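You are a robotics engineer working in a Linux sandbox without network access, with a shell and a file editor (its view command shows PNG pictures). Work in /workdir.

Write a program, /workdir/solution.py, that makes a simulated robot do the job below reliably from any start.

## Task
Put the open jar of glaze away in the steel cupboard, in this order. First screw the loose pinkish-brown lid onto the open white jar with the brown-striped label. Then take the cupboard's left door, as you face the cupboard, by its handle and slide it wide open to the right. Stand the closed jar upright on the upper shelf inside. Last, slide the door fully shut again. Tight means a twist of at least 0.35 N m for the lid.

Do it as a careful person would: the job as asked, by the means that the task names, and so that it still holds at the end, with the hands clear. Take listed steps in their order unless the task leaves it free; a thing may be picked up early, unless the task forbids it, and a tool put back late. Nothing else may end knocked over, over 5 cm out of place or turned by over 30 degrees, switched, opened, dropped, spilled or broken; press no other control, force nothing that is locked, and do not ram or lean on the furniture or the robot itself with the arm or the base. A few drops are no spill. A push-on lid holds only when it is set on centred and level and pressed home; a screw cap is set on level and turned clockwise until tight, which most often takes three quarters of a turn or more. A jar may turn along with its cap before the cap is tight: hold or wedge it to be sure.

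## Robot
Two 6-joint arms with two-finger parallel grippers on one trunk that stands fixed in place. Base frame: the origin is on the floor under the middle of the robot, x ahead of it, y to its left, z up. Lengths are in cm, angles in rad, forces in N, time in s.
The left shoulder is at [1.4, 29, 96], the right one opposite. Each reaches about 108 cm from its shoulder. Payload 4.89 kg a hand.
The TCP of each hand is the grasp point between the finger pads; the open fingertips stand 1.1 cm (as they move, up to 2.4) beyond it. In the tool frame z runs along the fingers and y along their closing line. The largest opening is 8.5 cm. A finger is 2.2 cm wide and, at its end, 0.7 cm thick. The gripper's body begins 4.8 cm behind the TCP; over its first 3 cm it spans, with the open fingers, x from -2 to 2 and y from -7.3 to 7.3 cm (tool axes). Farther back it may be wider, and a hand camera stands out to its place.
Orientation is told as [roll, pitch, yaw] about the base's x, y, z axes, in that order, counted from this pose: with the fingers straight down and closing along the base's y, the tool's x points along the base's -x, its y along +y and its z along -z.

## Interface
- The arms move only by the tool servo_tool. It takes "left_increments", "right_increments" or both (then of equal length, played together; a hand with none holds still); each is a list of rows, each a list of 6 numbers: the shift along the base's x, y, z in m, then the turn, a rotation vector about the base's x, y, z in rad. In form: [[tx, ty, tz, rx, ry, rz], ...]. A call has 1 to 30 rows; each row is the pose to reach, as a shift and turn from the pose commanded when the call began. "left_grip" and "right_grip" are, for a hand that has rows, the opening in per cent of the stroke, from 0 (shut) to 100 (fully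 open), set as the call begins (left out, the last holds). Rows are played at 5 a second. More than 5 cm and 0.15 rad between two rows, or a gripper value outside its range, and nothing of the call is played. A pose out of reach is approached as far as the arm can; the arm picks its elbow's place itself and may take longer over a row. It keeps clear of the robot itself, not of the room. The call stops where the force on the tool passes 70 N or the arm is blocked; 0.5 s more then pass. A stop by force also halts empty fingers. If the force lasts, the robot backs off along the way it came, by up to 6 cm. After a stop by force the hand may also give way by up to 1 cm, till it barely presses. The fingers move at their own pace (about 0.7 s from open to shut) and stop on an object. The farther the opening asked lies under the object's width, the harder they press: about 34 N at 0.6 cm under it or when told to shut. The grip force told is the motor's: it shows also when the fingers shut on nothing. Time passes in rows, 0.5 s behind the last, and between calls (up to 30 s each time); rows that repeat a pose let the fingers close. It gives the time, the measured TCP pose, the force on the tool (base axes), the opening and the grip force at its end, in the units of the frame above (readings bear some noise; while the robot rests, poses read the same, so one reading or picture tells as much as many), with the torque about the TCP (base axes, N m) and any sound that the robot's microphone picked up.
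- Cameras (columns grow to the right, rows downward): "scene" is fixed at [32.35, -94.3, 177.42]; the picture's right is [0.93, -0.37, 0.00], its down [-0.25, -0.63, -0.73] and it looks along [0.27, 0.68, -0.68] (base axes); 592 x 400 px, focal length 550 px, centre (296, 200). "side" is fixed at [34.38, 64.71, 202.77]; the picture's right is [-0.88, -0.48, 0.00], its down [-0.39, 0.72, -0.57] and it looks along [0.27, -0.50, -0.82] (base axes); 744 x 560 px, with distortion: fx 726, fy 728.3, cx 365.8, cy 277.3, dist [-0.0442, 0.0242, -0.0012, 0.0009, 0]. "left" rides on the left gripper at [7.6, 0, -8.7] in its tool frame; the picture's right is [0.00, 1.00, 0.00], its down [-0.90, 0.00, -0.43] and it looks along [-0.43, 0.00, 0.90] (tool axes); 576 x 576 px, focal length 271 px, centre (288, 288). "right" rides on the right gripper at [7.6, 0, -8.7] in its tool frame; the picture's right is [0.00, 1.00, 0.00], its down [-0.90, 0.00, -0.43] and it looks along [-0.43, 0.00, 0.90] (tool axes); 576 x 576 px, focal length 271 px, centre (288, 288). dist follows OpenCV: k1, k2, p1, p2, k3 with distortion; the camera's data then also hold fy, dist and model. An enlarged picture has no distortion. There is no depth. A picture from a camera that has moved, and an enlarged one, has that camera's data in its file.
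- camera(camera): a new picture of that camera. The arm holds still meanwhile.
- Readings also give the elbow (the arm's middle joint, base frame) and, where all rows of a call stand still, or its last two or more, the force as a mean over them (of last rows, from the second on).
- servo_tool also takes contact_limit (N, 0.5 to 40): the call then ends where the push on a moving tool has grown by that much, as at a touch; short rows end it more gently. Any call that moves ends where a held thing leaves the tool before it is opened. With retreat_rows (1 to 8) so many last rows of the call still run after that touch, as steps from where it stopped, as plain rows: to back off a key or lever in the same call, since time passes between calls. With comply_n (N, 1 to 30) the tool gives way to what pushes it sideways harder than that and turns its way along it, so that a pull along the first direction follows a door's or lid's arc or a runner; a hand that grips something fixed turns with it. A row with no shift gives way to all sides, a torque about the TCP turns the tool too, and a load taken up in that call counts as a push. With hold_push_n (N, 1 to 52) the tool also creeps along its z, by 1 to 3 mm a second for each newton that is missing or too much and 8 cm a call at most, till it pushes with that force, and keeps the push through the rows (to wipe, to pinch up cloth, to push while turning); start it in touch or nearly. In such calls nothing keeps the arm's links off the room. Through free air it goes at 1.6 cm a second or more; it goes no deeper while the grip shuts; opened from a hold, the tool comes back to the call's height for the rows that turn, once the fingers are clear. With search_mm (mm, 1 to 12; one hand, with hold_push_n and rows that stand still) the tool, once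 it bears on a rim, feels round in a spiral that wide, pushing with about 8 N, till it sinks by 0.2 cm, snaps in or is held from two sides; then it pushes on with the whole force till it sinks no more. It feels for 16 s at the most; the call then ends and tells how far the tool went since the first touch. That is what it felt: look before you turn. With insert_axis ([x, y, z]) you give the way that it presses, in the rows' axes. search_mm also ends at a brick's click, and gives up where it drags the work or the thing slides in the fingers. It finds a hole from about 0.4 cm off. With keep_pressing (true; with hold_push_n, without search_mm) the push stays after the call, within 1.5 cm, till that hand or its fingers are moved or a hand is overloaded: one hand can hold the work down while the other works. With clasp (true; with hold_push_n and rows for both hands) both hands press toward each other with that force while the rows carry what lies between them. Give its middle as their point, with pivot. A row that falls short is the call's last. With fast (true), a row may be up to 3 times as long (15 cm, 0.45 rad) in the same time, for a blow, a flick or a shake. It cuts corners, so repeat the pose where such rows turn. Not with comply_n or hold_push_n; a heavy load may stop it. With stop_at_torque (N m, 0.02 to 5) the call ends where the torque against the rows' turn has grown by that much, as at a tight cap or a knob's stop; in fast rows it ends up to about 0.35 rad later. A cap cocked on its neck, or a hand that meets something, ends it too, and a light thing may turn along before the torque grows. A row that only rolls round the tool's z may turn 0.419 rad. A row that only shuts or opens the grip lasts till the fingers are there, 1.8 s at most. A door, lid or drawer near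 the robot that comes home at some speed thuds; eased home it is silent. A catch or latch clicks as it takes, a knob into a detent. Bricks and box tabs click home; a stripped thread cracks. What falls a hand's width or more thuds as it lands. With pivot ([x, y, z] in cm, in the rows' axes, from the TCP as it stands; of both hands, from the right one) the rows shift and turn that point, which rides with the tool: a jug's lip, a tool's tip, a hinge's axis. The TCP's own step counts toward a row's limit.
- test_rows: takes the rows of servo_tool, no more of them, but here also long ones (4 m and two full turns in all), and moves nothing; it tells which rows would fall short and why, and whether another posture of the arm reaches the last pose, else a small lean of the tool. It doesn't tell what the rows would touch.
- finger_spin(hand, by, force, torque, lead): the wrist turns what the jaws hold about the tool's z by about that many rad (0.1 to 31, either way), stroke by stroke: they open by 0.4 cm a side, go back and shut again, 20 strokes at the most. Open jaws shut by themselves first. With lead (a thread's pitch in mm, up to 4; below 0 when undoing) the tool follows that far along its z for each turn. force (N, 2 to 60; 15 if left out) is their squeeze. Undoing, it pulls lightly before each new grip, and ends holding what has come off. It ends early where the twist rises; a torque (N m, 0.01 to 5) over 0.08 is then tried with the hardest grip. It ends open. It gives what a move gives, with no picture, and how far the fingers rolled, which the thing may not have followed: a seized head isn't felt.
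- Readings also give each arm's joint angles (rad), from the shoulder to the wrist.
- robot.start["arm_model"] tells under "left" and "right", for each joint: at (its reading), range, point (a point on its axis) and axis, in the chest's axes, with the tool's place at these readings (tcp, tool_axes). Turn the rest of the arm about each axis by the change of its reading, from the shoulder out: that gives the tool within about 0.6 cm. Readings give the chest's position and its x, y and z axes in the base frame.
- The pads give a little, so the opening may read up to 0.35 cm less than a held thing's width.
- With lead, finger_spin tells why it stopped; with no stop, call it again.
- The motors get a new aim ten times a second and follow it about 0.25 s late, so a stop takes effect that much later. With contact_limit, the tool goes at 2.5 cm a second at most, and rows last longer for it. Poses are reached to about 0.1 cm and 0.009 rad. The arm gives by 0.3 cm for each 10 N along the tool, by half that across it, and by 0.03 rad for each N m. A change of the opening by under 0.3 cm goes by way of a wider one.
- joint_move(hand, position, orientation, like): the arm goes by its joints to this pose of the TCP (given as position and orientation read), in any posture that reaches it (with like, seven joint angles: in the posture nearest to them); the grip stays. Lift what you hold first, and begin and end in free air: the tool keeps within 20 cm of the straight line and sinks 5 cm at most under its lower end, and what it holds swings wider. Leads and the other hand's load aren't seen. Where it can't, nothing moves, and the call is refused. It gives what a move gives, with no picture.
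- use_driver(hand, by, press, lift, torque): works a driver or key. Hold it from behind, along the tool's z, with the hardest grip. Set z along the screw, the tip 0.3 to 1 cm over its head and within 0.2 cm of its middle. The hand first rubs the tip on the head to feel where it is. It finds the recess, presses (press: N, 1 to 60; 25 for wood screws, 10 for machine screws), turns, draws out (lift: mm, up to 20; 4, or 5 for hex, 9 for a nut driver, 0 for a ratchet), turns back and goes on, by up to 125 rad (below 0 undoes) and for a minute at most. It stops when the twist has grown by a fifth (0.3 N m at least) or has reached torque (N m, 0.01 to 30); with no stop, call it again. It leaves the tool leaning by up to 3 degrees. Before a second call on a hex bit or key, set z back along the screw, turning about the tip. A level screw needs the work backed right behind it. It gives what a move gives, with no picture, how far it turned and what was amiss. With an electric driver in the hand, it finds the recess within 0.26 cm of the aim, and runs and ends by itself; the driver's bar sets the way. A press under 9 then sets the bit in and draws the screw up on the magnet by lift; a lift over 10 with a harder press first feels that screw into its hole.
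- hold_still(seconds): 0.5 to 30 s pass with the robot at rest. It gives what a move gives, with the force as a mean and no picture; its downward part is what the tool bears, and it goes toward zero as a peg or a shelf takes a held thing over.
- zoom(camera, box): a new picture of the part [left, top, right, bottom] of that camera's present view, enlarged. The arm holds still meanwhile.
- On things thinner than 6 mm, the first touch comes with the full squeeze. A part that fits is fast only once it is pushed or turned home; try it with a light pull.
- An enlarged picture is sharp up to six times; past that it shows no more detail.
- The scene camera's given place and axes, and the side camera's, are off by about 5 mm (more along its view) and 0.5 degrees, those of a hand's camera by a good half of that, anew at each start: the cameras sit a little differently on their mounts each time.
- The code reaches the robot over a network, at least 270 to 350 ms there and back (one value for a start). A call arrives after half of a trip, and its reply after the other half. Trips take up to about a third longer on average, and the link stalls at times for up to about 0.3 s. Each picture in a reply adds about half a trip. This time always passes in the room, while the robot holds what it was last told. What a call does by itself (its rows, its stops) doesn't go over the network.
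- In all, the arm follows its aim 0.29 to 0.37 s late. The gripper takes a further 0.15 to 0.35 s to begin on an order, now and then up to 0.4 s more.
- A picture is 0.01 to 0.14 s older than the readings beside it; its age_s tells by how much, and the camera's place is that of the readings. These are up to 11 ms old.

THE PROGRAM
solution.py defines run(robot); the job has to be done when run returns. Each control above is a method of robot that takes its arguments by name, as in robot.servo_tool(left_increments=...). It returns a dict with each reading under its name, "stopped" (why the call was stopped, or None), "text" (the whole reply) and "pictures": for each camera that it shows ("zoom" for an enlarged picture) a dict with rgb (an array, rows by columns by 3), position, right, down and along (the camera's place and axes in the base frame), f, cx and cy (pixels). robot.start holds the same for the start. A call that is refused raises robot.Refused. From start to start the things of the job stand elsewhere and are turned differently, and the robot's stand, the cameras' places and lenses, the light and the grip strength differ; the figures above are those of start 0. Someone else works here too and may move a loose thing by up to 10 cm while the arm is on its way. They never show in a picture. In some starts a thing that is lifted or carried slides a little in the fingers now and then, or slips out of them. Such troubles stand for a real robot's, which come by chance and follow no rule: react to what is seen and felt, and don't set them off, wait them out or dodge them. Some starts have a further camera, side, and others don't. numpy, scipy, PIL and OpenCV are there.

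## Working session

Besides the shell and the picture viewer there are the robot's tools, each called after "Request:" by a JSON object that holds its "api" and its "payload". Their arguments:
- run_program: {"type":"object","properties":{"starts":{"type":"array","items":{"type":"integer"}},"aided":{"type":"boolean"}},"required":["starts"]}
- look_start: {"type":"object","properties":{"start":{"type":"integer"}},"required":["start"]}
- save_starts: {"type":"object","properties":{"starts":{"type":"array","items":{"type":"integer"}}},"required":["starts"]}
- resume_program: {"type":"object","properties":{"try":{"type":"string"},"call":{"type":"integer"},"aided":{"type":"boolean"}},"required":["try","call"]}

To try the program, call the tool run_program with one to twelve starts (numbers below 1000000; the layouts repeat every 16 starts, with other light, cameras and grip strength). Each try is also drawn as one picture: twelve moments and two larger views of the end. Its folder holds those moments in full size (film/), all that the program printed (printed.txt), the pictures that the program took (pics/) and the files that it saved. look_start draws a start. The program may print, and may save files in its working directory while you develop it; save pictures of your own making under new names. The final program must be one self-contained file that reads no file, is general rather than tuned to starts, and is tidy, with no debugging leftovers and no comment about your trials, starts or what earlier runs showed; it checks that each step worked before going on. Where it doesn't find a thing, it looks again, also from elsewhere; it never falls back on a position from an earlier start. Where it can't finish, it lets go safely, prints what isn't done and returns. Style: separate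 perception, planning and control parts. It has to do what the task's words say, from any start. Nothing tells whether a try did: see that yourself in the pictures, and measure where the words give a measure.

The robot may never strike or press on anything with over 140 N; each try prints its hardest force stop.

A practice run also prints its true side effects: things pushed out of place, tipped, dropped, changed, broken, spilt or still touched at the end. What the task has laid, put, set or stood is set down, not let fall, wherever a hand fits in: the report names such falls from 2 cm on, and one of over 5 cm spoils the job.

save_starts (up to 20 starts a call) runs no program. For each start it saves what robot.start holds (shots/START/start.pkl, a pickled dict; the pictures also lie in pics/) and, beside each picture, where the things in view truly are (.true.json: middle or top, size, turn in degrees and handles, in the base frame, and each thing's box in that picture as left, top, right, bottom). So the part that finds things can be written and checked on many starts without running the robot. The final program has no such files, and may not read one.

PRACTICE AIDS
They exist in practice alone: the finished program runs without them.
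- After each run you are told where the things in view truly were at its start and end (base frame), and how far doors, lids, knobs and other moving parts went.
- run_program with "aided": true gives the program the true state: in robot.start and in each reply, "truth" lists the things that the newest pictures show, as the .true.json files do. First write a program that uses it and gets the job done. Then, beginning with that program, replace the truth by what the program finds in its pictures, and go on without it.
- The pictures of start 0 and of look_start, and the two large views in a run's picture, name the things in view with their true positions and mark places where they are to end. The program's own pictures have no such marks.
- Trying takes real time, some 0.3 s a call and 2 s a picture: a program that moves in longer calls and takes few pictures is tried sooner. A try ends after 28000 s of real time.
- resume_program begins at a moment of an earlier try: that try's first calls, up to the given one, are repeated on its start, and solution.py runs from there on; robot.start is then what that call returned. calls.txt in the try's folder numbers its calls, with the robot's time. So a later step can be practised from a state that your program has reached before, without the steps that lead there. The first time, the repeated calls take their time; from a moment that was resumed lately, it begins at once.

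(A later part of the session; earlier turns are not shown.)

```bash
cd /workdir/dev; cat p2a_model.py p2b_route.py p2c_plans.py
```

```text
# ----------------------------------------------------------------------------
# Planning: the arms' kinematics, the room's clearance and the choice of paths
# ----------------------------------------------------------------------------

UPPER_ARM, FOREARM, WRIST_SIDE, WRIST_LINK, HAND_LENGTH = 42.5, 39.2, 13.4, 10.0, 24.21
ELBOW, WRIST = 2, 4


class Arm:
    """One arm's kinematics, with the elbow up and the wrist bent as at the start."""

    def __init__(self, name, start):
        model = start["arm_model"][name]
        self.name = name
        self.side = math.copysign(1.0, model["axis"][0][2])
        self.base = np.add(start["chest position"], model["point"][0])
        ranges = np.delete(model["range"], 2, axis=0)
        self.low, self.high = ranges[:, 0] + 0.1, ranges[:, 1] - 0.1
        self.low[[ELBOW, WRIST]] = 0.2, 0.35
        self.high[WRIST] = 2.44

    def links(self, joints):
        """The places and directions along the arm for rows of joint angles."""
        q = np.atleast_2d(joints)
        ahead, inward = self._plane(self.side * q[:, 0])

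        def leaning(angle):
            return np.sin(angle)[:, None] * ahead + np.cos(angle)[:, None] * UP

        lean = q[:, 1] + q[:, 2] - q[:, 3] + math.pi / 2
        link = leaning(lean)
        elbow = self.base + UPPER_ARM * leaning(q[:, 1])
        wrist = elbow + FOREARM * leaning(q[:, 1] + q[:, 2])
        z = np.cos(q[:, 4:5]) * inward + np.sin(q[:, 4:5]) * leaning(lean + math.pi / 2)
        x = -np.cos(q[:, 5:6]) * link - np.sin(q[:, 5:6]) * self.side * np.cross(z, link)
        tcp = wrist + WRIST_SIDE * inward + WRIST_LINK * link + HAND_LENGTH * z
        return inward, elbow, wrist, link, tcp, np.stack([x, np.cross(z, x), z], axis=-1)

    def poses(self, joints):
        return list(map(Pose, *self.links(joints)[-2:]))

    def solve(self, poses):
        """Joint angles for a run of poses, or None if the arm cannot follow it."""
        axes = np.array([pose.axes for pose in poses])
        x, z = axes[:, :, 0], axes[:, :, 2]
        centre = np.array([pose.point for pose in poses]) - HAND_LENGTH * z - self.base
        distance = np.hypot(centre[:, 0], centre[:, 1])
        if distance.min() < WRIST_SIDE + 3.0:
            return None
        heading = (np.arctan2(centre[:, 1], centre[:, 0])
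                   - self.side * np.arcsin(WRIST_SIDE / distance))
        ahead, inward = self._plane(heading)
        bend = np.arccos(np.clip((z * inward).sum(1), -1, 1))
        lean = np.arctan2((z * ahead).sum(1), z[:, 2]) - math.pi / 2
        link = np.sin(lean)[:, None] * ahead + np.cos(lean)[:, None] * UP
        wrist = centre - WRIST_LINK * link
        out, up = (wrist * ahead).sum(1), wrist[:, 2]
        cosine = (out ** 2 + up ** 2 - UPPER_ARM ** 2 - FOREARM ** 2) / (2 * UPPER_ARM * FOREARM)
        elbow = np.arccos(np.clip(cosine, -1, 1))
        shoulder = np.arctan2(out, up) - np.arctan2(FOREARM * np.sin(elbow),
                                                    UPPER_ARM + FOREARM * np.cos(elbow))
        pitch = (shoulder + elbow + math.pi / 2 - lean - self.low[3]) % math.tau + self.low[3]
        roll = np.arctan2(self.side * (np.cross(x, link) * z).sum(1), -(link * x).sum(1))
        q = np.column_stack([self.side * heading, shoulder, elbow, pitch, bend, roll])
        smooth = len(q) < 2 or np.abs(np.diff(q, axis=0)).max() < 0.45
        return q if smooth and self.allows(q) else None

    def allows(self, joints):
        """Whether joint angles lie within the ranges, and the arm is not folded onto itself."""
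        q = np.atleast_2d(joints)
        out = (UPPER_ARM * np.sin(q[:, 1]) + FOREARM * np.sin(q[:, 1] + q[:, 2])
               + WRIST_LINK * np.cos(q[:, 1] + q[:, 2] - q[:, 3]))
        unfolded = (out > 12.0) & (q[:, ELBOW] < 1.87 + 0.33 * q[:, 3])
        return bool(np.all(q >= self.low) and np.all(q <= self.high) and np.all(unfolded))

    def balls(self, joints, opening, load=()):
        """Balls that cover the arm, the hand and its load: centres and radii."""
        inward, elbow, wrist, link, tcp, axes = self.links(joints)
        shoulder = self.base + 13.8 * inward
        corner = wrist + WRIST_SIDE * inward
        centre = corner + WRIST_LINK * link
        rods = [(shoulder + 0.25 * (elbow - self.base), elbow + 13.8 * inward, 5.2, 7),
                (elbow + 15.5 * inward, elbow + inward, 6.4, 4),
                (elbow + 0.7 * inward, wrist + 0.7 * inward, 4.4, 10),
                (wrist - 2.0 * inward, corner, 4.5, 5),
                (corner - 2.5 * link, centre, 4.5, 4),
                (centre - 2.5 * axes[:, :, 2], tcp - 13.0 * axes[:, :, 2], 4.3, 5)]
        centres = [np.linspace(a, b, count, axis=1) for a, b, _, count in rods]
        radii = [np.full(count, radius) for _, _, radius, count in rods]
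        hand = np.array(hand_balls(opening) + list(load))
        centres.append(tcp[:, None] + np.einsum("nij,kj->nki", axes, hand[:, :3]))
        return np.concatenate(centres, axis=1), np.concatenate(radii + [hand[:, 3]])

    def obstacle(self, joints, opening):
        """The balls that the other arm keeps out of; the robot wants more room round the links."""
        centres, radii = self.balls(joints, opening)
        radii[:HAND_BALLS.start] += 2.0
        radii[UPPER_BALLS] += 3.0
        return centres, radii

    def _plane(self, heading):
        cos, sin, zero = np.cos(heading), np.sin(heading), np.zeros_like(heading)
        return np.column_stack([cos, sin, zero]), self.side * np.column_stack([-sin, cos, zero])


UPPER_BALLS, FOREARM_BALLS = slice(0, 11), slice(11, 19)
WRIST_BALLS, HAND_BALLS, FINGER_BALLS = slice(26, None), slice(35, None), slice(39, None)


def hand_balls(opening):
    """Balls (x, y, z, radius) in tool axes that cover the gripper and its camera."""
    half, tip = opening / 2, fingertip_reach(opening)
    balls = [(0, 0, -9.8, 4.0), (7.9, 0, -10.2, 2.2), (5.0, 0, -11.5, 1.6), (-4.0, 0, -10.7, 2.3)]
    for side in (-1, 1):
        balls += [(0, side * (half + 0.3), tip - 1.0, 1.0), (0, side * (half + 0.7), tip - 2.7, 1.2),
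                  (0, side * (half + 1.4), tip - 4.6, 1.6), (0, side * (half / 2 + 3.3), -6.3, 2.0),
                  (0, side * 2.2, -6.9, 2.2)]
    return balls


def box_distance(points, low, high):
    """The distance of points from an upright box, negative inside it."""
    beyond = np.maximum(np.subtract(low, points), np.subtract(points, high))
    return np.linalg.norm(np.maximum(beyond, 0), axis=-1) + np.minimum(beyond.max(axis=-1), 0)


def post_distance(points, foot, radius, height):
    """The distance of points from an upright cylinder, negative inside it."""
    out = np.linalg.norm(points[..., :2] - foot[:2], axis=-1) - radius
    up = np.abs(points[..., 2] - foot[2] - height / 2) - height / 2
    return np.hypot(np.maximum(out, 0), np.maximum(up, 0)) + np.minimum(np.maximum(out, up), 0)


class Clutter:
    """The distance from whatever stands on the cupboard's top, in its axes.

    Glass hardly shows in the pictures, so the top counts as full behind a given depth.
    """

    ORIGIN = np.array([-15.0, -TOP_WIDTH - 15.0, TOP_Z])
    SHAPE = (int(TOP_DEPTH) + 30, int(TOP_WIDTH) + 30, 40)

    def __init__(self, points=(), depth=0.0):
        heights = np.full(self.SHAPE[:2], -1.0)
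        heights[15 + int(min(depth, TOP_DEPTH - 5)):-15, 15:-15] = 15.0
        cells = np.round(np.reshape(points, (-1, 3)) - self.ORIGIN).astype(int)
        np.maximum.at(heights, (cells[:, 0], cells[:, 1]), cells[:, 2])
        self.grid = ndimage.distance_transform_edt(np.arange(self.SHAPE[2]) > heights[..., None]) - 0.3

    def distance(self, points):
        index = points - self.ORIGIN
        inside = np.clip(index, 0, np.subtract(self.SHAPE, 1))
        near = ndimage.map_coordinates(self.grid, np.moveaxis(inside, -1, 0), order=1)
        return np.hypot(np.maximum(near, 0), np.linalg.norm(index - inside, axis=-1))


@dataclass(frozen=True)
class Room:
    """Everything that an arm has to keep clear of."""

    cupboard: Pose
    clutter: Clutter
    things: dict = field(default_factory=dict)
    door: float = 0.0
    parked: tuple = ()
    handle: bool = True

    def having(self, thing):
        return replace(self, things={**self.things, thing.name: thing})

    def without(self, thing):
        others = {name: other for name, other in self.things.items() if name != thing.name}
        return replace(self, things=others)

    def distance(self, points, leeway=0.0):
        """The distance of points from the room; for each, the top and shelf lie lower by its leeway."""
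        local = self.cupboard.inner(points)
        left, right = POST_V[0], -TOP_WIDTH - POST_V[0]
        supports = [((0, -TOP_WIDTH, APRON_Z), (TOP_DEPTH, 0, TOP_Z)),
                    ((SHELF_U - 1, right, 0), (TOP_DEPTH, left, SHELF_Z))]
        boxes = [((FRONT_U - 1, right, LINTEL_Z), (TOP_DEPTH, left, APRON_Z)),
                 ((FRONT_U, POST_V[1], 0), (TOP_DEPTH, left, APRON_Z)),
                 ((FRONT_U, right, 0), (TOP_DEPTH, POST_V[1] - self.door, APRON_Z)),
                 ((-300, -300, 0), (TOP_DEPTH, -TOP_WIDTH - 35, TOP_Z + 10))]
        bars = [-TOP_WIDTH - HANDLE[1]] + [HANDLE[1] - self.door] * self.handle
        boxes += [((HANDLE[0] - 0.7, v - 1, HANDLE[2] - 7), (FRONT_U, v + 1, HANDLE[2] + 7))
                  for v in bars]
        gaps = [box_distance(local, *box) for box in boxes]
        gaps += [box_distance(local + np.multiply.outer(leeway, UP), *box) for box in supports]
        gaps += [self.clutter.distance(local), TOP_DEPTH - local[..., 0], 55.0 - local[..., 1]]
        gaps += [post_distance(points, thing.foot, thing.radius, thing.height)
                 for thing in self.things.values()]
        return np.min(gaps, axis=0)

    def clearance(self, arm, joints, opening=FULL_OPENING, load=()):
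        """For each row of joint angles, the least gap to the room and the robot itself."""
        centres, radii = arm.balls(joints, opening, load)
        stand = [box_distance(centres, (-13, -57, 73), (17, 57, 80)),
                 post_distance(centres, (0, 0, 0), 8.0, 80.0),
                 post_distance(centres, (-8, 0, 0), 4.0, 150.0),
                 np.linalg.norm(centres - (-4.0, 0.0, 155.0), axis=-1) - 10.0]
        leeway = np.where(np.arange(len(radii)) >= FINGER_BALLS.start, 3.0, 0.0)
        gaps = [(np.min(stand + [self.distance(centres, leeway)], axis=0) - radii).min(axis=1)]
        own = WRIST_BALLS
        base = post_distance(centres[:, own], arm.base - 16.0 * UP, 7.0, 24.0)
        gaps.append((base - radii[own]).min(axis=1))
        gaps.append(ball_gap(centres[:, own], radii[own], centres[:, UPPER_BALLS], radii[UPPER_BALLS]))
        gaps.append(ball_gap(centres[:, HAND_BALLS], radii[HAND_BALLS],
                             centres[:, FOREARM_BALLS], radii[FOREARM_BALLS]) + 1.5)
        if self.parked:
            gaps.append(ball_gap(centres, radii, *self.parked))
        return np.min(gaps, axis=0)


def ball_gap(centres, radii, others, other_radii):
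    """The least gap between two sets of balls, for each row of them."""
    squares = ((centres ** 2).sum(-1)[:, :, None] + (others ** 2).sum(-1)[:, None]
               - 2 * centres @ np.swapaxes(others, 1, 2))
    return (np.sqrt(np.maximum(squares, 0)) - radii[:, None] - other_radii).min(axis=(1, 2))


REST = np.array([-0.9, -0.5, 1.7, 1.2, math.pi / 2, 0.0])
JOINT_WEIGHTS = np.array([1.0, 1.0, 0.7, 0.4, 0.35, 0.15])


def joint_distance(first, second):
    return np.linalg.norm((first - second) * JOINT_WEIGHTS, axis=-1)


def joint_line(start, end, step=0.025):
    return np.linspace(start, end, 2 + int(joint_distance(start, end) / step))


class Router:
    """Finds a clear way through an arm's joint space: two trees grow toward each other."""

    MARGIN, ATTEMPTS = 4.0, 1200

    def __init__(self, room, arm, start, goal, opening, load=()):
        self.arm, self.gaps = arm, lambda joints: room.clearance(arm, joints, opening, load)
        self.ends = np.array([np.clip(start, arm.low, arm.high), goal])
        self.end_gaps = self.gaps(self.ends)
        self.random = np.random.default_rng(0)

    def corners(self):
        """The joint angles at the corners of the way, or None."""
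        start, goal = self.ends
        if self._clear(start, goal):
            return [start, goal]
        trees = [[[start]], [[goal]]]
        for attempt in range(self.ATTEMPTS):
            grown, other = trees[attempt % 2], trees[1 - attempt % 2]
            aim = (start + (goal - start) * self.random.random()
                   + self.random.normal(size=6) * (0.3 + min(1.0, attempt / 400)))
            branch = min(grown, key=lambda way: joint_distance(way[-1], aim))
            stride = self.random.uniform(0.1, 0.5) / joint_distance(branch[-1], aim)
            corner = branch[-1] + (aim - branch[-1]) * min(1.0, stride)
            if not self._clear(branch[-1], corner):
                continue
            grown.append(branch + [corner])
            meeting = min(other, key=lambda way: joint_distance(way[-1], corner))
            if self._clear(corner, meeting[-1]):
                way = grown[-1] + meeting[::-1]
                return self._shortened(way[::-1] if attempt % 2 else way)
        return None

    def _clear(self, start, end):
        """Whether a straight joint move keeps the margin, which is less near a tight end."""
        line = joint_line(start, end)
        if not self.arm.allows(line):
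            return False
        needed = np.full(len(line), self.MARGIN)
        for joints, gap in zip(self.ends, self.end_gaps):
            needed = np.minimum(needed, gap - 0.3 + 8.0 * joint_distance(line, joints))
        return bool(np.all(self.gaps(line) >= needed))

    def _shortened(self, way):
        for _ in range(40):
            if len(way) < 3:
                break
            i, j = sorted(self.random.choice(len(way) - 1, 2, replace=False))
            first, second = (way[k] + (way[k + 1] - way[k]) * self.random.random() for k in (i, j))
            if self._clear(first, second):
                way = way[:i + 1] + [first, second] + way[j + 1:]
        return way


LID_OPENING, HANDLE_OPENING = 7.85, 4.0
LID_LIFT, LID_SEAT_Z = 15.0, 10.5
CARRYING_GRIPS = ((7.0, 0.35), (7.0, 0.45))
HOLDING_GRIPS = ((4.5, 0.3), (6.0, 0.45))
SCREW_STROKE, TIGHTENING_TURN = 1.5, 0.3
SHELF_DEPTH = SHELF_U + 8.0


@dataclass(frozen=True)
class Plan:
    """The tool's key poses in a step: in to the grip, on with the thing, out without it."""

    way_in: list
    way_on: list = ()
    way_out: list = ()
    opening: float = FULL_OPENING
    joints: np.ndarray = None
    score: float = 0.0
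    partner: "Plan" = None

    @property
    def grip(self):
        return self.way_in[-1]

    @property
    def end(self):
        return [self.grip, *self.way_on][-1]

    def shifted(self, shift):
        ways = {way: getattr(self, way) for way in ("way_in", "way_on", "way_out")}
        return replace(self, **{way: [pose.shifted(shift) for pose in ways[way]] for way in ways})


@dataclass(frozen=True)
class Load:
    """A thing in the hand, as it stood while the tool had a certain pose."""

    thing: Thing
    grip: Pose

    @property
    def balls(self):
        """Balls in tool axes that cover the thing."""
        thing, radius = self.thing, min(1.3, self.thing.height / 2)
        heights = np.linspace(radius, thing.height - radius, math.ceil(thing.height / 4))
        centres = [thing.foot + z * UP + (thing.radius - radius) * level(angle)
                   for z in heights for angle in all_round(8)]
        return [(*centre, radius) for centre in self.grip.inner(centres)]

    def tool_for(self, foot, swing=0.0):
        """The tool's pose when it has brought the thing's foot to a place and swung it round."""
        return self.grip.turned(swing, self.thing.foot).shifted(foot - self.thing.foot)

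    def thing_at(self, tool):
        return self.thing.at(tool.outer(self.grip.inner(self.thing.foot)))


def ranked(plans):
    return sorted(filter(None, plans), key=lambda plan: -plan.score)


def best_plan(plans):
    return next(iter(ranked(plans)), None)


class Planner:
    """Picks, for one arm, the clearest of many ways to do each step; None if there is none."""

    LEAST_GAP, AMPLE_GAP = 0.6, 3.0
    HANDY_REACH = 78.0

    def __init__(self, arm, room, helper):
        self.arm, self.room, self.helper = arm, room, helper
        self.cupboard, self.jar = room.cupboard, room.things.get("jar")

    def survey(self, v):
        """Four poses in front of the top from which the hand camera sees it around v."""
        axes = tool_axes(self.cupboard.heading, 1.06, math.pi)
        places = np.array([(-3, v - 14, 128), (-3, v, 129), (-4, v + 14, 127), (4, v + 3, 120)])
        plans = []
        for back in (0.0, 4.0, 8.0, 12.0, 16.0):
            points = self.cupboard.outer(places - (back, 0, back / 2))
            plan = Plan([Pose(point, axes) for point in points])
            plans.append(self._rated(plan, self.room, cost=0.2 * back))
        return best_plan(plans)

    def shelf_view(self):
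        """A pose before the open door from which the hand camera sees the shelf."""
        plans = []
        for slant, pitch in itertools.product(np.linspace(-0.75, 0.75, 11), (0.35, 0.5, 0.65)):
            point = self.cupboard.outer((-1.0, -27.0 - 8.0 * slant, SHELF_Z + 13.0))
            plan = Plan([Pose(point, tool_axes(self.cupboard.heading + slant, pitch))])
            plans.append(self._rated(plan, self.room, cost=abs(slant) + pitch))
        return best_plan(plans)

    def lid_pick(self):
        """Take the lid from above, leaning if need be, so that it can be set on the jar."""
        lid, plans = self.room.things["lid"], []
        for heading, lean in itertools.product(all_round(24), (0.0, 0.25, 0.5, 0.7)):
            axes = tool_axes(heading, math.pi / 2 - lean)
            grip = Pose(lid.top + 0.3 * UP, axes).backed(0.25 + 0.7 * lean)
            entry = grip.backed(LID_LIFT / math.cos(lean))
            plan = Plan([entry, grip.backed(3.5), grip], [grip.shifted(UP), entry], (), LID_OPENING)
            plans.append(self._rated(plan, self.room.without(lid), Load(lid, grip), 1.5 * lean))
        return next((plan for plan in ranked(plans) if self.lid_setting(Load(lid, plan.grip))), None)

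    def lid_setting(self, load):
        """Hold the lid beside the jar's mouth, where both can be seen, and then set it on."""
        lean = math.acos(min(1.0, -load.grip.axes[2, 2]))
        room, plans = self.room.without(self.jar).without(LID), []
        for swing in np.linspace(-1.5, 1.5, 11):
            seat = load.tool_for(self.jar.foot + LID_SEAT_Z * UP, swing)
            entry = seat.shifted(4.5 * UP - (4.0 + 5.0 * lean) * level(seat.heading))
            plan = Plan([entry], [seat.shifted(2.5 * UP), seat], [seat.backed(5.0)], LID_OPENING)
            plans.append(self._rated(plan, room, load, 0.5 * abs(swing)))
        return best_plan(plans)

    def screwing(self):
        """Take the lid on the jar from above, with room for a whole stroke of the wrist."""
        plans = []
        for heading in all_round(24):
            grip = Pose(self.jar.top + 0.3 * UP, tool_axes(heading, math.pi / 2))
            end = grip.turned(-SCREW_STROKE - TIGHTENING_TURN, self.jar.foot)
            plan = Plan([grip.backed(4.5), grip], [end], [end.backed(4.5)], LID_OPENING)
            plans.append(self._rated(plan, self.room.without(self.jar)))
        return best_plan(plans)

    def holding(self):
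        """Hold the jar where it stands, the camera underneath, while the helper screws the lid."""
        room = self.room.without(self.jar)
        return self._partnered(self._rated(plan, room, cost=cost)
                               for plan, cost in self._side_grips(HOLDING_GRIPS, math.pi))

    def meeting(self):
        """Swing the jar round to between the arms and hold it while the helper screws the lid."""
        base, room, plans = self.arm.base, self.room.without(self.jar), []
        out = at_height(self.jar.foot - base, 0.0)
        for (plan, cost), share in itertools.product(self._side_grips(HOLDING_GRIPS), (0.4, 0.5, 0.6)):
            across = share * (self.helper.base - base)[1] / np.linalg.norm(out)
            swing = math.asin(np.clip(across, -1, 1)) - math.atan2(out[1], out[0])
            lifted = plan.grip.shifted(3.0 * UP)
            way_on = [lifted.turned(angle, base) for angle in np.linspace(0, swing, 5)]
            plans.append(self._rated(replace(plan, way_on=way_on), room, Load(self.jar, plan.grip), cost))
        return self._partnered(plans)

    def helping(self):
        """The planner of the helper, as if this arm were out of its way."""
        return Planner(self.helper, replace(self.room, parked=()), self.arm)

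    def workable(self, in_place):
        """Whether the jar can be closed, where it stands or in the air, and then be put away."""
        room = self.room.without(LID).having(COVERED_JAR.at(self.jar.foot))
        covered = Planner(self.arm, room, self.helper)
        return bool((covered.helping().holding() if in_place else covered.meeting())
                    and ("lid" not in self.room.things or self.lid_pick()) and covered.shelving())

    def staging(self, test):
        """Bring the jar, barely lifted, to a free place where a planner passes the test."""
        jar = self.jar
        for foot in self._free_places():
            plans = []
            for plan, cost in self._side_grips(CARRYING_GRIPS):
                load, shift = Load(jar, plan.grip), foot - jar.foot
                way_on = [plan.grip.shifted(step) for step in (1.5 * UP, shift + 1.5 * UP, shift)]
                plan = replace(plan, way_on=way_on, way_out=plan.shifted(shift).way_in[-2::-1])
                plans.append(self._rated(plan, self.room.without(jar), load, cost))
            if any(plans) and test(Planner(self.arm, self.room.having(jar.at(foot)), self.helper)):
                return best_plan(plans)
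        return None

    def shelving(self):
        """Carry the jar off the top, down before the open door and onto the shelf.

        Where the arm is cramped, the jar dips forward on the way down.
        """
        room = replace(self.room.without(self.jar), door=DOOR_TRAVEL)
        picks, plans = self._picks(room), []
        for dip in (0.0, 0.25, 0.5):
            for pick, slant, v in itertools.product(picks, np.linspace(-0.75, 0.75, 11),
                                                    (-20, -25, -30, -35)):
                load = Load(self.jar, pick.grip)
                way_on, way_out = self._way_to_shelf(load, slant, v, dip)
                plan = replace(pick, way_on=pick.way_on + way_on, way_out=way_out)
                cost = self.AMPLE_GAP - pick.score + 0.5 * abs(slant) + 0.04 * abs(v + 27) + 2 * dip
                plans.append(self._rated(plan, room, load, cost))
            if any(plan.score > 1.0 for plan in ranked(plans)):
                break
        return best_plan(plans)

    def sliding(self, travel):
        """Take the door by its handle and slide it till it stands that far open."""
        room, plans = replace(self.room, door=0.0, handle=False), []
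        for slant, pitch in itertools.product((0.0, -0.2, 0.2), (0.5, 0.65, 0.8, 0.95)):
            axes = tool_axes(self.cupboard.heading + slant, pitch, math.pi)
            grip, end = (Pose(self.cupboard.outer(HANDLE - (0, door, 0)), axes).backed(0.3)
                         for door in (self.room.door, travel))
            outward = -7.0 * self.cupboard.axes[:, 0]
            plan = Plan([grip.shifted(outward), grip], [end], [end.shifted(outward)], HANDLE_OPENING)
            plans.append(self._rated(plan, room, cost=0.5 * abs(slant) + pitch))
        return best_plan(plans)

    def _way_to_shelf(self, load, slant, v, dip):
        """The ways on, from before the top's edge, and out for a place and a slant on the shelf."""
        heading = self.cupboard.heading
        swing = math.remainder(heading + slant - load.grip.heading, math.tau)
        end = load.tool_for(self.cupboard.outer((SHELF_DEPTH, v, SHELF_Z)), swing)
        outward = -level(heading + slant / 2) / math.cos(slant / 2)
        before = end.shifted((SHELF_DEPTH + 7.0) * outward)
        before = Pose(before.point, turn(np.cross(UP, level(heading + slant)), dip) @ before.axes)
        way_on = [before.shifted((TOP_Z + 3.0 - SHELF_Z) * UP), before.shifted(12.0 * UP),
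                  end.shifted(3.5 * UP + 14.0 * outward), end.shifted(3.5 * UP), end]
        return way_on, [end.backed(7.5), end.backed(7.5).shifted(12.0 * outward)]

    def _free_places(self):
        """Places near the top's front with room for the hand around the jar, the best first."""
        grid = itertools.product(range(6, 20, 2), range(-66, -20, 3), [TOP_Z])
        feet = self.cupboard.outer(list(grid))
        gaps = self.room.without(self.jar).distance(feet + 2.0 * UP, leeway=20.0)
        reaches = np.linalg.norm((feet - self.arm.base)[:, :2], axis=1)
        merits = (np.minimum(gaps, 12.0) - 1.5 * np.maximum(reaches - self.HANDY_REACH, 0)
                  - 0.1 * np.linalg.norm(feet - self.jar.foot, axis=1)
                  - 0.3 * np.abs(self.cupboard.inner(feet)[:, 0] - 8.0))
        return [feet[index] for index in np.argsort(-merits)[:20] if gaps[index] > self.jar.radius + 2]

    def _side_grips(self, grips, roll=0.0):
        """Ways in to the jar from the side, at these heights and pitches, each with its cost."""
        for slant, (height, pitch) in itertools.product(np.linspace(-1.2, 1.2, 17), grips):
            heading = self.cupboard.heading + slant
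            point = self.jar.foot + height * UP - 0.4 * level(heading)
            grip = Pose(point, tool_axes(heading, pitch, roll))
            entry = Pose(at_height(grip.backed(15.0).point, TOP_Z + 19.0), grip.axes)
            yield Plan([entry, grip.backed(7.5), grip]), 0.5 * abs(slant)

    def _picks(self, room):
        """The best few plans that lift the jar and draw it out beyond the top's edge."""
        picks = []
        for plan, cost in self._side_grips(CARRYING_GRIPS):
            lifted, ahead = plan.grip.shifted(3.0 * UP), at_height(plan.grip.axes[:, 2], 0.0)
            back = (self.cupboard.inner(self.jar.foot)[0] + 7.0) / (ahead @ self.cupboard.axes[:, 0])
            plan = replace(plan, way_on=[lifted, lifted.shifted(-back * ahead)])
            picks.append(self._rated(plan, room, Load(self.jar, plan.grip), cost))
        return ranked(picks)[:6]

    def _partnered(self, holds):
        """The best of these plans for holding the jar, with the helper's plan for screwing."""
        plans = []
        for hold in ranked(holds)[:8]:
            room = replace(self.room.having(Load(self.jar, hold.grip).thing_at(hold.end)),
                           parked=self.arm.obstacle(self.arm.solve([hold.end]), FULL_OPENING))
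            partner = Planner(self.helper, room, self.arm).screwing()
            plans.append(partner and replace(hold, partner=partner, score=hold.score + partner.score))
        return best_plan(plans)

    def _rated(self, plan, room, load=None, cost=0.0):
        """The plan with its first joint angles and its score, or None if it cannot be followed."""
        ways = [plan.way_in, [plan.grip, *plan.way_on], [plan.end, *plan.way_out]]
        runs = [way[:1] + interpolate(way, 2.0, 0.15) for way in ways]
        joints = self.arm.solve(sum(runs, []))
        if joints is None:
            return None
        parts = np.split(joints, np.cumsum([len(run) for run in runs[:2]]))
        gap = min(room.clearance(self.arm, part, plan.opening, balls).min()
                  for part, balls in zip(parts, ((), load.balls if load else (), ())))
        strain = sum(max(0.0, 0.8 - joints[:, joint].min()) for joint in (ELBOW, WRIST))
        score = min(gap, self.AMPLE_GAP) - 2.0 * strain - cost
        return replace(plan, joints=joints[0], score=score) if gap >= self.LEAST_GAP else None
```

```bash
cd /workdir/dev; cat p9_debug.py build.sh show.py twists.py runlib.py t17.py
```

```text
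# ---- development logging
import pickle, traceback, time as _time
LOG=[]
_call=Body.call
def _logged(self,control,**a):
    who='/'.join(f.name for f in traceback.extract_stack()[:-1] if f.name not in ('run','attempt','<module>','_logged','call','play','glide','picture','shot','view','_run','main','_run_code','_run_module_as_main','<lambda>'))
    t=_time.time(); r=_call(self,control,**a); R=self.readings
    if control=='test_rows':
        if 'every' not in r['text']: print('test_rows',len(LOG),who,r['text'][:200])
        _logged.n+=1; return r
    n=a.get('camera') or ('left' if 'left_increments' in a else 'right'); n=n if n in('left','right') else 'right'; o='left' if n=='right' else 'right'
    W=JOB.near if JOB.near.hand.name==n else JOB.far; _logged.n+=1
    e=dict(n=len(LOG)+1,call=_logged.n,hand=n,control=control,who=who,time=R['time'],opts={k:v for k,v in a.items() if 'incre' not in k},rows=len(a.get(n+'_increments',())),stopped=r.get('stopped'),
           P=R[n+'_position'],O=R[n+'_orientation'],F=R[n+'_wrist_force'],T=R[n+'_wrist_torque'],w=R[n+'_width'],g=R[n+'_gripper_force'],q=R[n+'_joint angles'],truth=r.get('truth'),
           other={k:R[o+'_'+k] for k in ('position','orientation','wrist_force','wrist_torque','width','joint angles')},
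           notes=[l for l in r.get('text','').split('\n') if l and not l.startswith(('left','right','chest','time','stopped'))],pics=list(r.get('pictures',{})),real=_time.time()-t)
    room=JOB.scene.room
    if room:
        e['things']={k:(v.height,v.foot) for k,v in room.things.items()}; e['cup']=(room.cupboard.point,room.cupboard.axes); e['door']=room.door
        e['load']=W.load and (W.load.thing.name,W.load.thing.height,W.load.thing.foot,W.load.grip.point,W.load.grip.axes)
    if control=='camera' and a['camera']==n:
        p=dict(r['pictures'][n]); p['rgb']=cv2.imencode('.png',np.asarray(p['rgb']))[1]; e['pic']=p; e['eye']=(W.eye.mount,W.eye.tool_axes)
    LOG.append(e); return r
_logged.n=0
Body.call=_logged
_expect=expect
def expect(c,msg):
    if not c: print('  [setback after entry',len(LOG),']')
    return _expect(c,msg)
if EXTRA_LOOKS:
    _carry=Worker.carry
    def _c(self,poses,step):
        for p in poses:
            _carry(self,[p],step); self.eye.shot()
    Worker.carry=_c
    _lg=Job.let_go
    def _l(self):
        _lg(self); self.near.eye.shot()
    Job.let_go=_l
def run(robot):
    global JOB
    JOB=Job(robot)
    try: JOB.run()
    finally: pickle.dump((robot.start.get('truth'),JOB.near.hand.name,LOG),open('log.pkl','wb'))
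#!/bin/bash
cd /workdir/dev
cat p0_head.py p1a_view.py p1b_cupboard.py p1c_rings.py p1d_clutter.py p1e_eye.py p2a_model.py p2b_route.py p2c_plans.py p3_control.py p4_job.py > ../solution.py
if [ "$1" = debug ]; then echo "EXTRA_LOOKS=${2:-0}" >> ../solution.py; cat p9_debug.py >> ../solution.py; [ -n "$3" ] && cat $3 >> ../solution.py; fi
python3 -c "import ast;ast.parse(open('/workdir/solution.py').read())"; wc -l ../solution.py
import sys,pickle,glob,numpy as np
def loadlog(d):
    return pickle.load(open(glob.glob(f'/workdir/runs/{d}*/log.pkl')[0] if '/' not in d else d+'/log.pkl','rb'))
def line(e):
    tr=' '.join(f"{t['name'][:9]}{t['centre']}y{t.get('yaw')}t{t.get('tilt')}" if 'door' not in t['name'] else f"door{t['now']}" for t in e['truth'] or [] if t['name'] in('lid','glaze jar') or 'left glaze' in t['name'])
    who='/'.join(e['who'].split('/')[-4:])
    if e['control']=='camera': return f"{e['n']} cam {who} {tr} | "+' '.join(f"{k}{np.round(v[1],2)}" for k,v in e.get('things',{}).items())
    return f"{e['n']}{e.get('hand','r')[0]} {e['time']} {who} r{e['rows']} {e['opts'] or ''} P{e['P']} F{e['F']} T{e['T']} w{e['w']} {(e['stopped'] or '')[:110]} {[n[:90] for n in e['notes'] if not n.startswith('truth')] or ''}"
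if __name__=='__main__':
    t0,w,L=loadlog(sys.argv[1]); a,b=(int(sys.argv[2]),int(sys.argv[3])) if len(sys.argv)>3 else (0,9999)
    for e in L:
        if a<=e['n']<=b: print(line(e))
from show import *
import os
for d in sorted(sum([glob.glob(f'/workdir/runs/{p}*') for p in sys.argv[1:]],[])):
    if not os.path.exists(d+'/log.pkl'): continue
    t0,w,L=loadlog(d); o=[d.split('/')[-1],'grip',max(e['g'] for e in L),'| taps']
    for i,e in enumerate(L):
        who=e['who']
        if 'seat_lid/set_down' in who and e['stopped']: o.append(f"{e['P'][2]}")
        if who.endswith('seat_lid/servo') and e['F'][2]>2.5: o.append(f"(F{e['F'][2]} T{e['T'][:2]})")
        if 'screw_lid/grip' in who: q=e['q'][-1]; z=e['P'][2]; o.append(f"\n    w{e['w']} F{np.linalg.norm(e['F'][:2]):.0f}")
        if 'screw_stroke' in who:
            o.append(f"{abs(e['q'][-1]-q):.2f}:T{e['T'][2]}"+(f"/dz{e['P'][2]-z:.2f}/F{np.linalg.norm(e['F'][:2]):.0f},{e['F'][2]:.0f}" if e['rows']>5 else '')+('!' if e['stopped'] else ''))
        if e['control']=='camera' and e['truth']:
            j=[t for t in e['truth'] if t['name']=='glaze jar']; l=[t for t in e['truth'] if t['name']=='lid' and j and np.linalg.norm(np.subtract(t['centre'],j[0]['centre'])[:2])<1]
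            if l and ('screw_lid/approach' in who or who.endswith('close_jar/_l/shot') or 'shelve_jar/move_jar' in who and '_c' not in who): o.append(f"[rel {(l[0]['yaw']-j[0]['yaw'])%360:.0f} dz {l[0]['centre'][2]-j[0]['centre'][2]:.1f} t{l[0]['tilt']}]")
    print(*o)
from devlib import *
import numpy as np,pickle,cv2,math
from show import loadlog
from scipy.spatial.transform import Rotation
def full(): return load('p0_head.py','p1a_view.py','p1b_cupboard.py','p1c_rings.py','p1d_clutter.py','p1e_eye.py','p2a_model.py','p2b_route.py','p2c_plans.py')
def shots(m,d):
    t0,w,L=loadlog(d); eyes={e.get('hand'):e['eye'] for e in L if 'eye' in e}
    for e in L:
        if 'pic' in e:
            eye=eyes[e.get('hand')]
            p=dict(e['pic']); p['rgb']=cv2.imdecode(p['rgb'],1); tool=m.Pose(np.array(e['P']),m.View(p).frame.axes@eye[1])
            v=m.View(p,tool.outer(eye[0])); v.tool=tool; v.e=e; v.n=e['n']; v.who=e['who']
            tr=e['truth'] or []; v.jar=next((t for t in tr if t['name']=='glaze jar'),None)
            kw=[t for t in tr if t['name']=='lid' and not (abs(t['centre'][2]-100.9)<0.05 and m.Pose(*e['cup']).inner(t['centre'])[0]>29 and (v.jar is None or np.linalg.norm(np.subtract(t['centre'],v.jar['centre'])[:2])>3))]
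            v.lid=kw[0] if kw else None
            yield v
def grid(ims,cols,fn='/workdir/view/m.png'):
    ims=[np.clip(i,0,255).astype(np.uint8) for i in ims]; ims=[i if i.ndim==3 else np.dstack([i]*3) for i in ims]
    while len(ims)%cols: ims.append(0*ims[0])
    cv2.imwrite(fn,np.vstack([np.hstack(ims[k:k+cols]) for k in range(0,len(ims),cols)])[...,::-1])
from logs import *
import dataclasses,sys
m=load('p0_head.py','p1a_view.py','p1c_rings.py','p2a_model.py','p2b_route.py','p2c_plans.py')
PTS={i%16:pickle.load(open(f'/tmp/pts{i}.pkl','rb')) for i in (16,19,20,27,28,29,33,34,38,46,47,56)}
def setup(i,dj=(0,0,0),dl=(0,0,0)):
    s=start(i); o,R,yaw=cupf(i); cb=m.Pose(o,R); jar=m.OPEN_JAR.at(m.at_height(truth(i)['glaze jar']['centre'],90)); lid=m.LID.at(cb.outer([17,-57,90]))
    P=PTS.get(i); 
    if P is None: P=fake_clutter(np)
    P=P[(np.linalg.norm(P[:,:2]-cb.inner(jar.foot)[:2],axis=1)>5.8)&(np.linalg.norm(P[:,:2]-cb.inner(lid.foot)[:2],axis=1)>4.7)]
    jar=jar.at(jar.foot+dj); lid=lid.at(lid.foot+dl)
    w='left' if i==2 else 'right'; arm=m.Arm(w,s); oth=m.Arm('right' if i==2 else 'left',s)
    return arm,oth,m.Room(cb,m.Clutter(P,max(18,cb.inner(jar.foot)[0],cb.inner(lid.foot)[0])+14),{'jar':jar,'lid':lid},parked=oth.obstacle(m.REST,8.5))
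def story(arm,oth,room):
    cb=room.cupboard; out=[]; P=lambda: m.Planner(arm,room,oth)
    def d(p):
        if p is None: return 'NONE'
        g=p.grip; return f'{p.score:.1f}(h{math.remainder((math.atan2(g.axes[1,2],g.axes[0,2]) if g.axes[2,2]>-.99 else g.heading)-cb.heading,math.tau):.1f} p{math.asin(min(1,-g.axes[2,2])):.2f})'
    for ip in (True,False):
        test=lambda pl: pl.workable(ip)
        if test(P()): break
        p=P().staging(test)
        if p:
            jar=m.Load(P().jar,p.grip).thing_at(p.end); room=room.having(jar); out.append('fetch '+d(p)+str(cb.inner(jar.foot)[:2].round())); break
    else: out.append('UNWORKABLE')
    p=P().lid_pick(); out.append('lid '+d(p))
    if p: out.append('set '+d(P().lid_setting(m.Load(room.things['lid'],p.grip))))
    room=room.without(m.LID).having(m.COVERED_JAR.at(P().jar.foot))
    p=P().helping().holding(); out.append('hold '+d(p))
    if not p: p=P().meeting(); out.append('meet '+d(p)+(str(p.end.point.round())+str(len(p.way_on)) if p else ''))
    if p: out.append('screw '+d(p.partner))
    out.append('door '+d(P().sliding(44)))
    room=room.having(m.CLOSED_JAR.at(P().jar.foot))
    p=P().shelving(); out.append('shelf '+d(p)+(f' h{p.end.heading-cb.heading:.2f} v{cb.inner(p.end.point)[1]:.0f} dip{math.asin(-p.way_on[2].axes[2,2]):.2f}' if p else ''))
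    room=dataclasses.replace(room,door=44); out.append('view '+d(P().shelf_view()))
    return ' '.join(out)
if __name__=='__main__':
  for i in map(int,sys.argv[1:]) if sys.argv[1:] else range(16):
    arm,oth,room=setup(i); cb=room.cupboard; t=time.time()
    print(i,cb.inner(room.things['jar'].foot)[:2].round(),story(arm,oth,room),f'{time.time()-t:.1f}s',flush=True)
```

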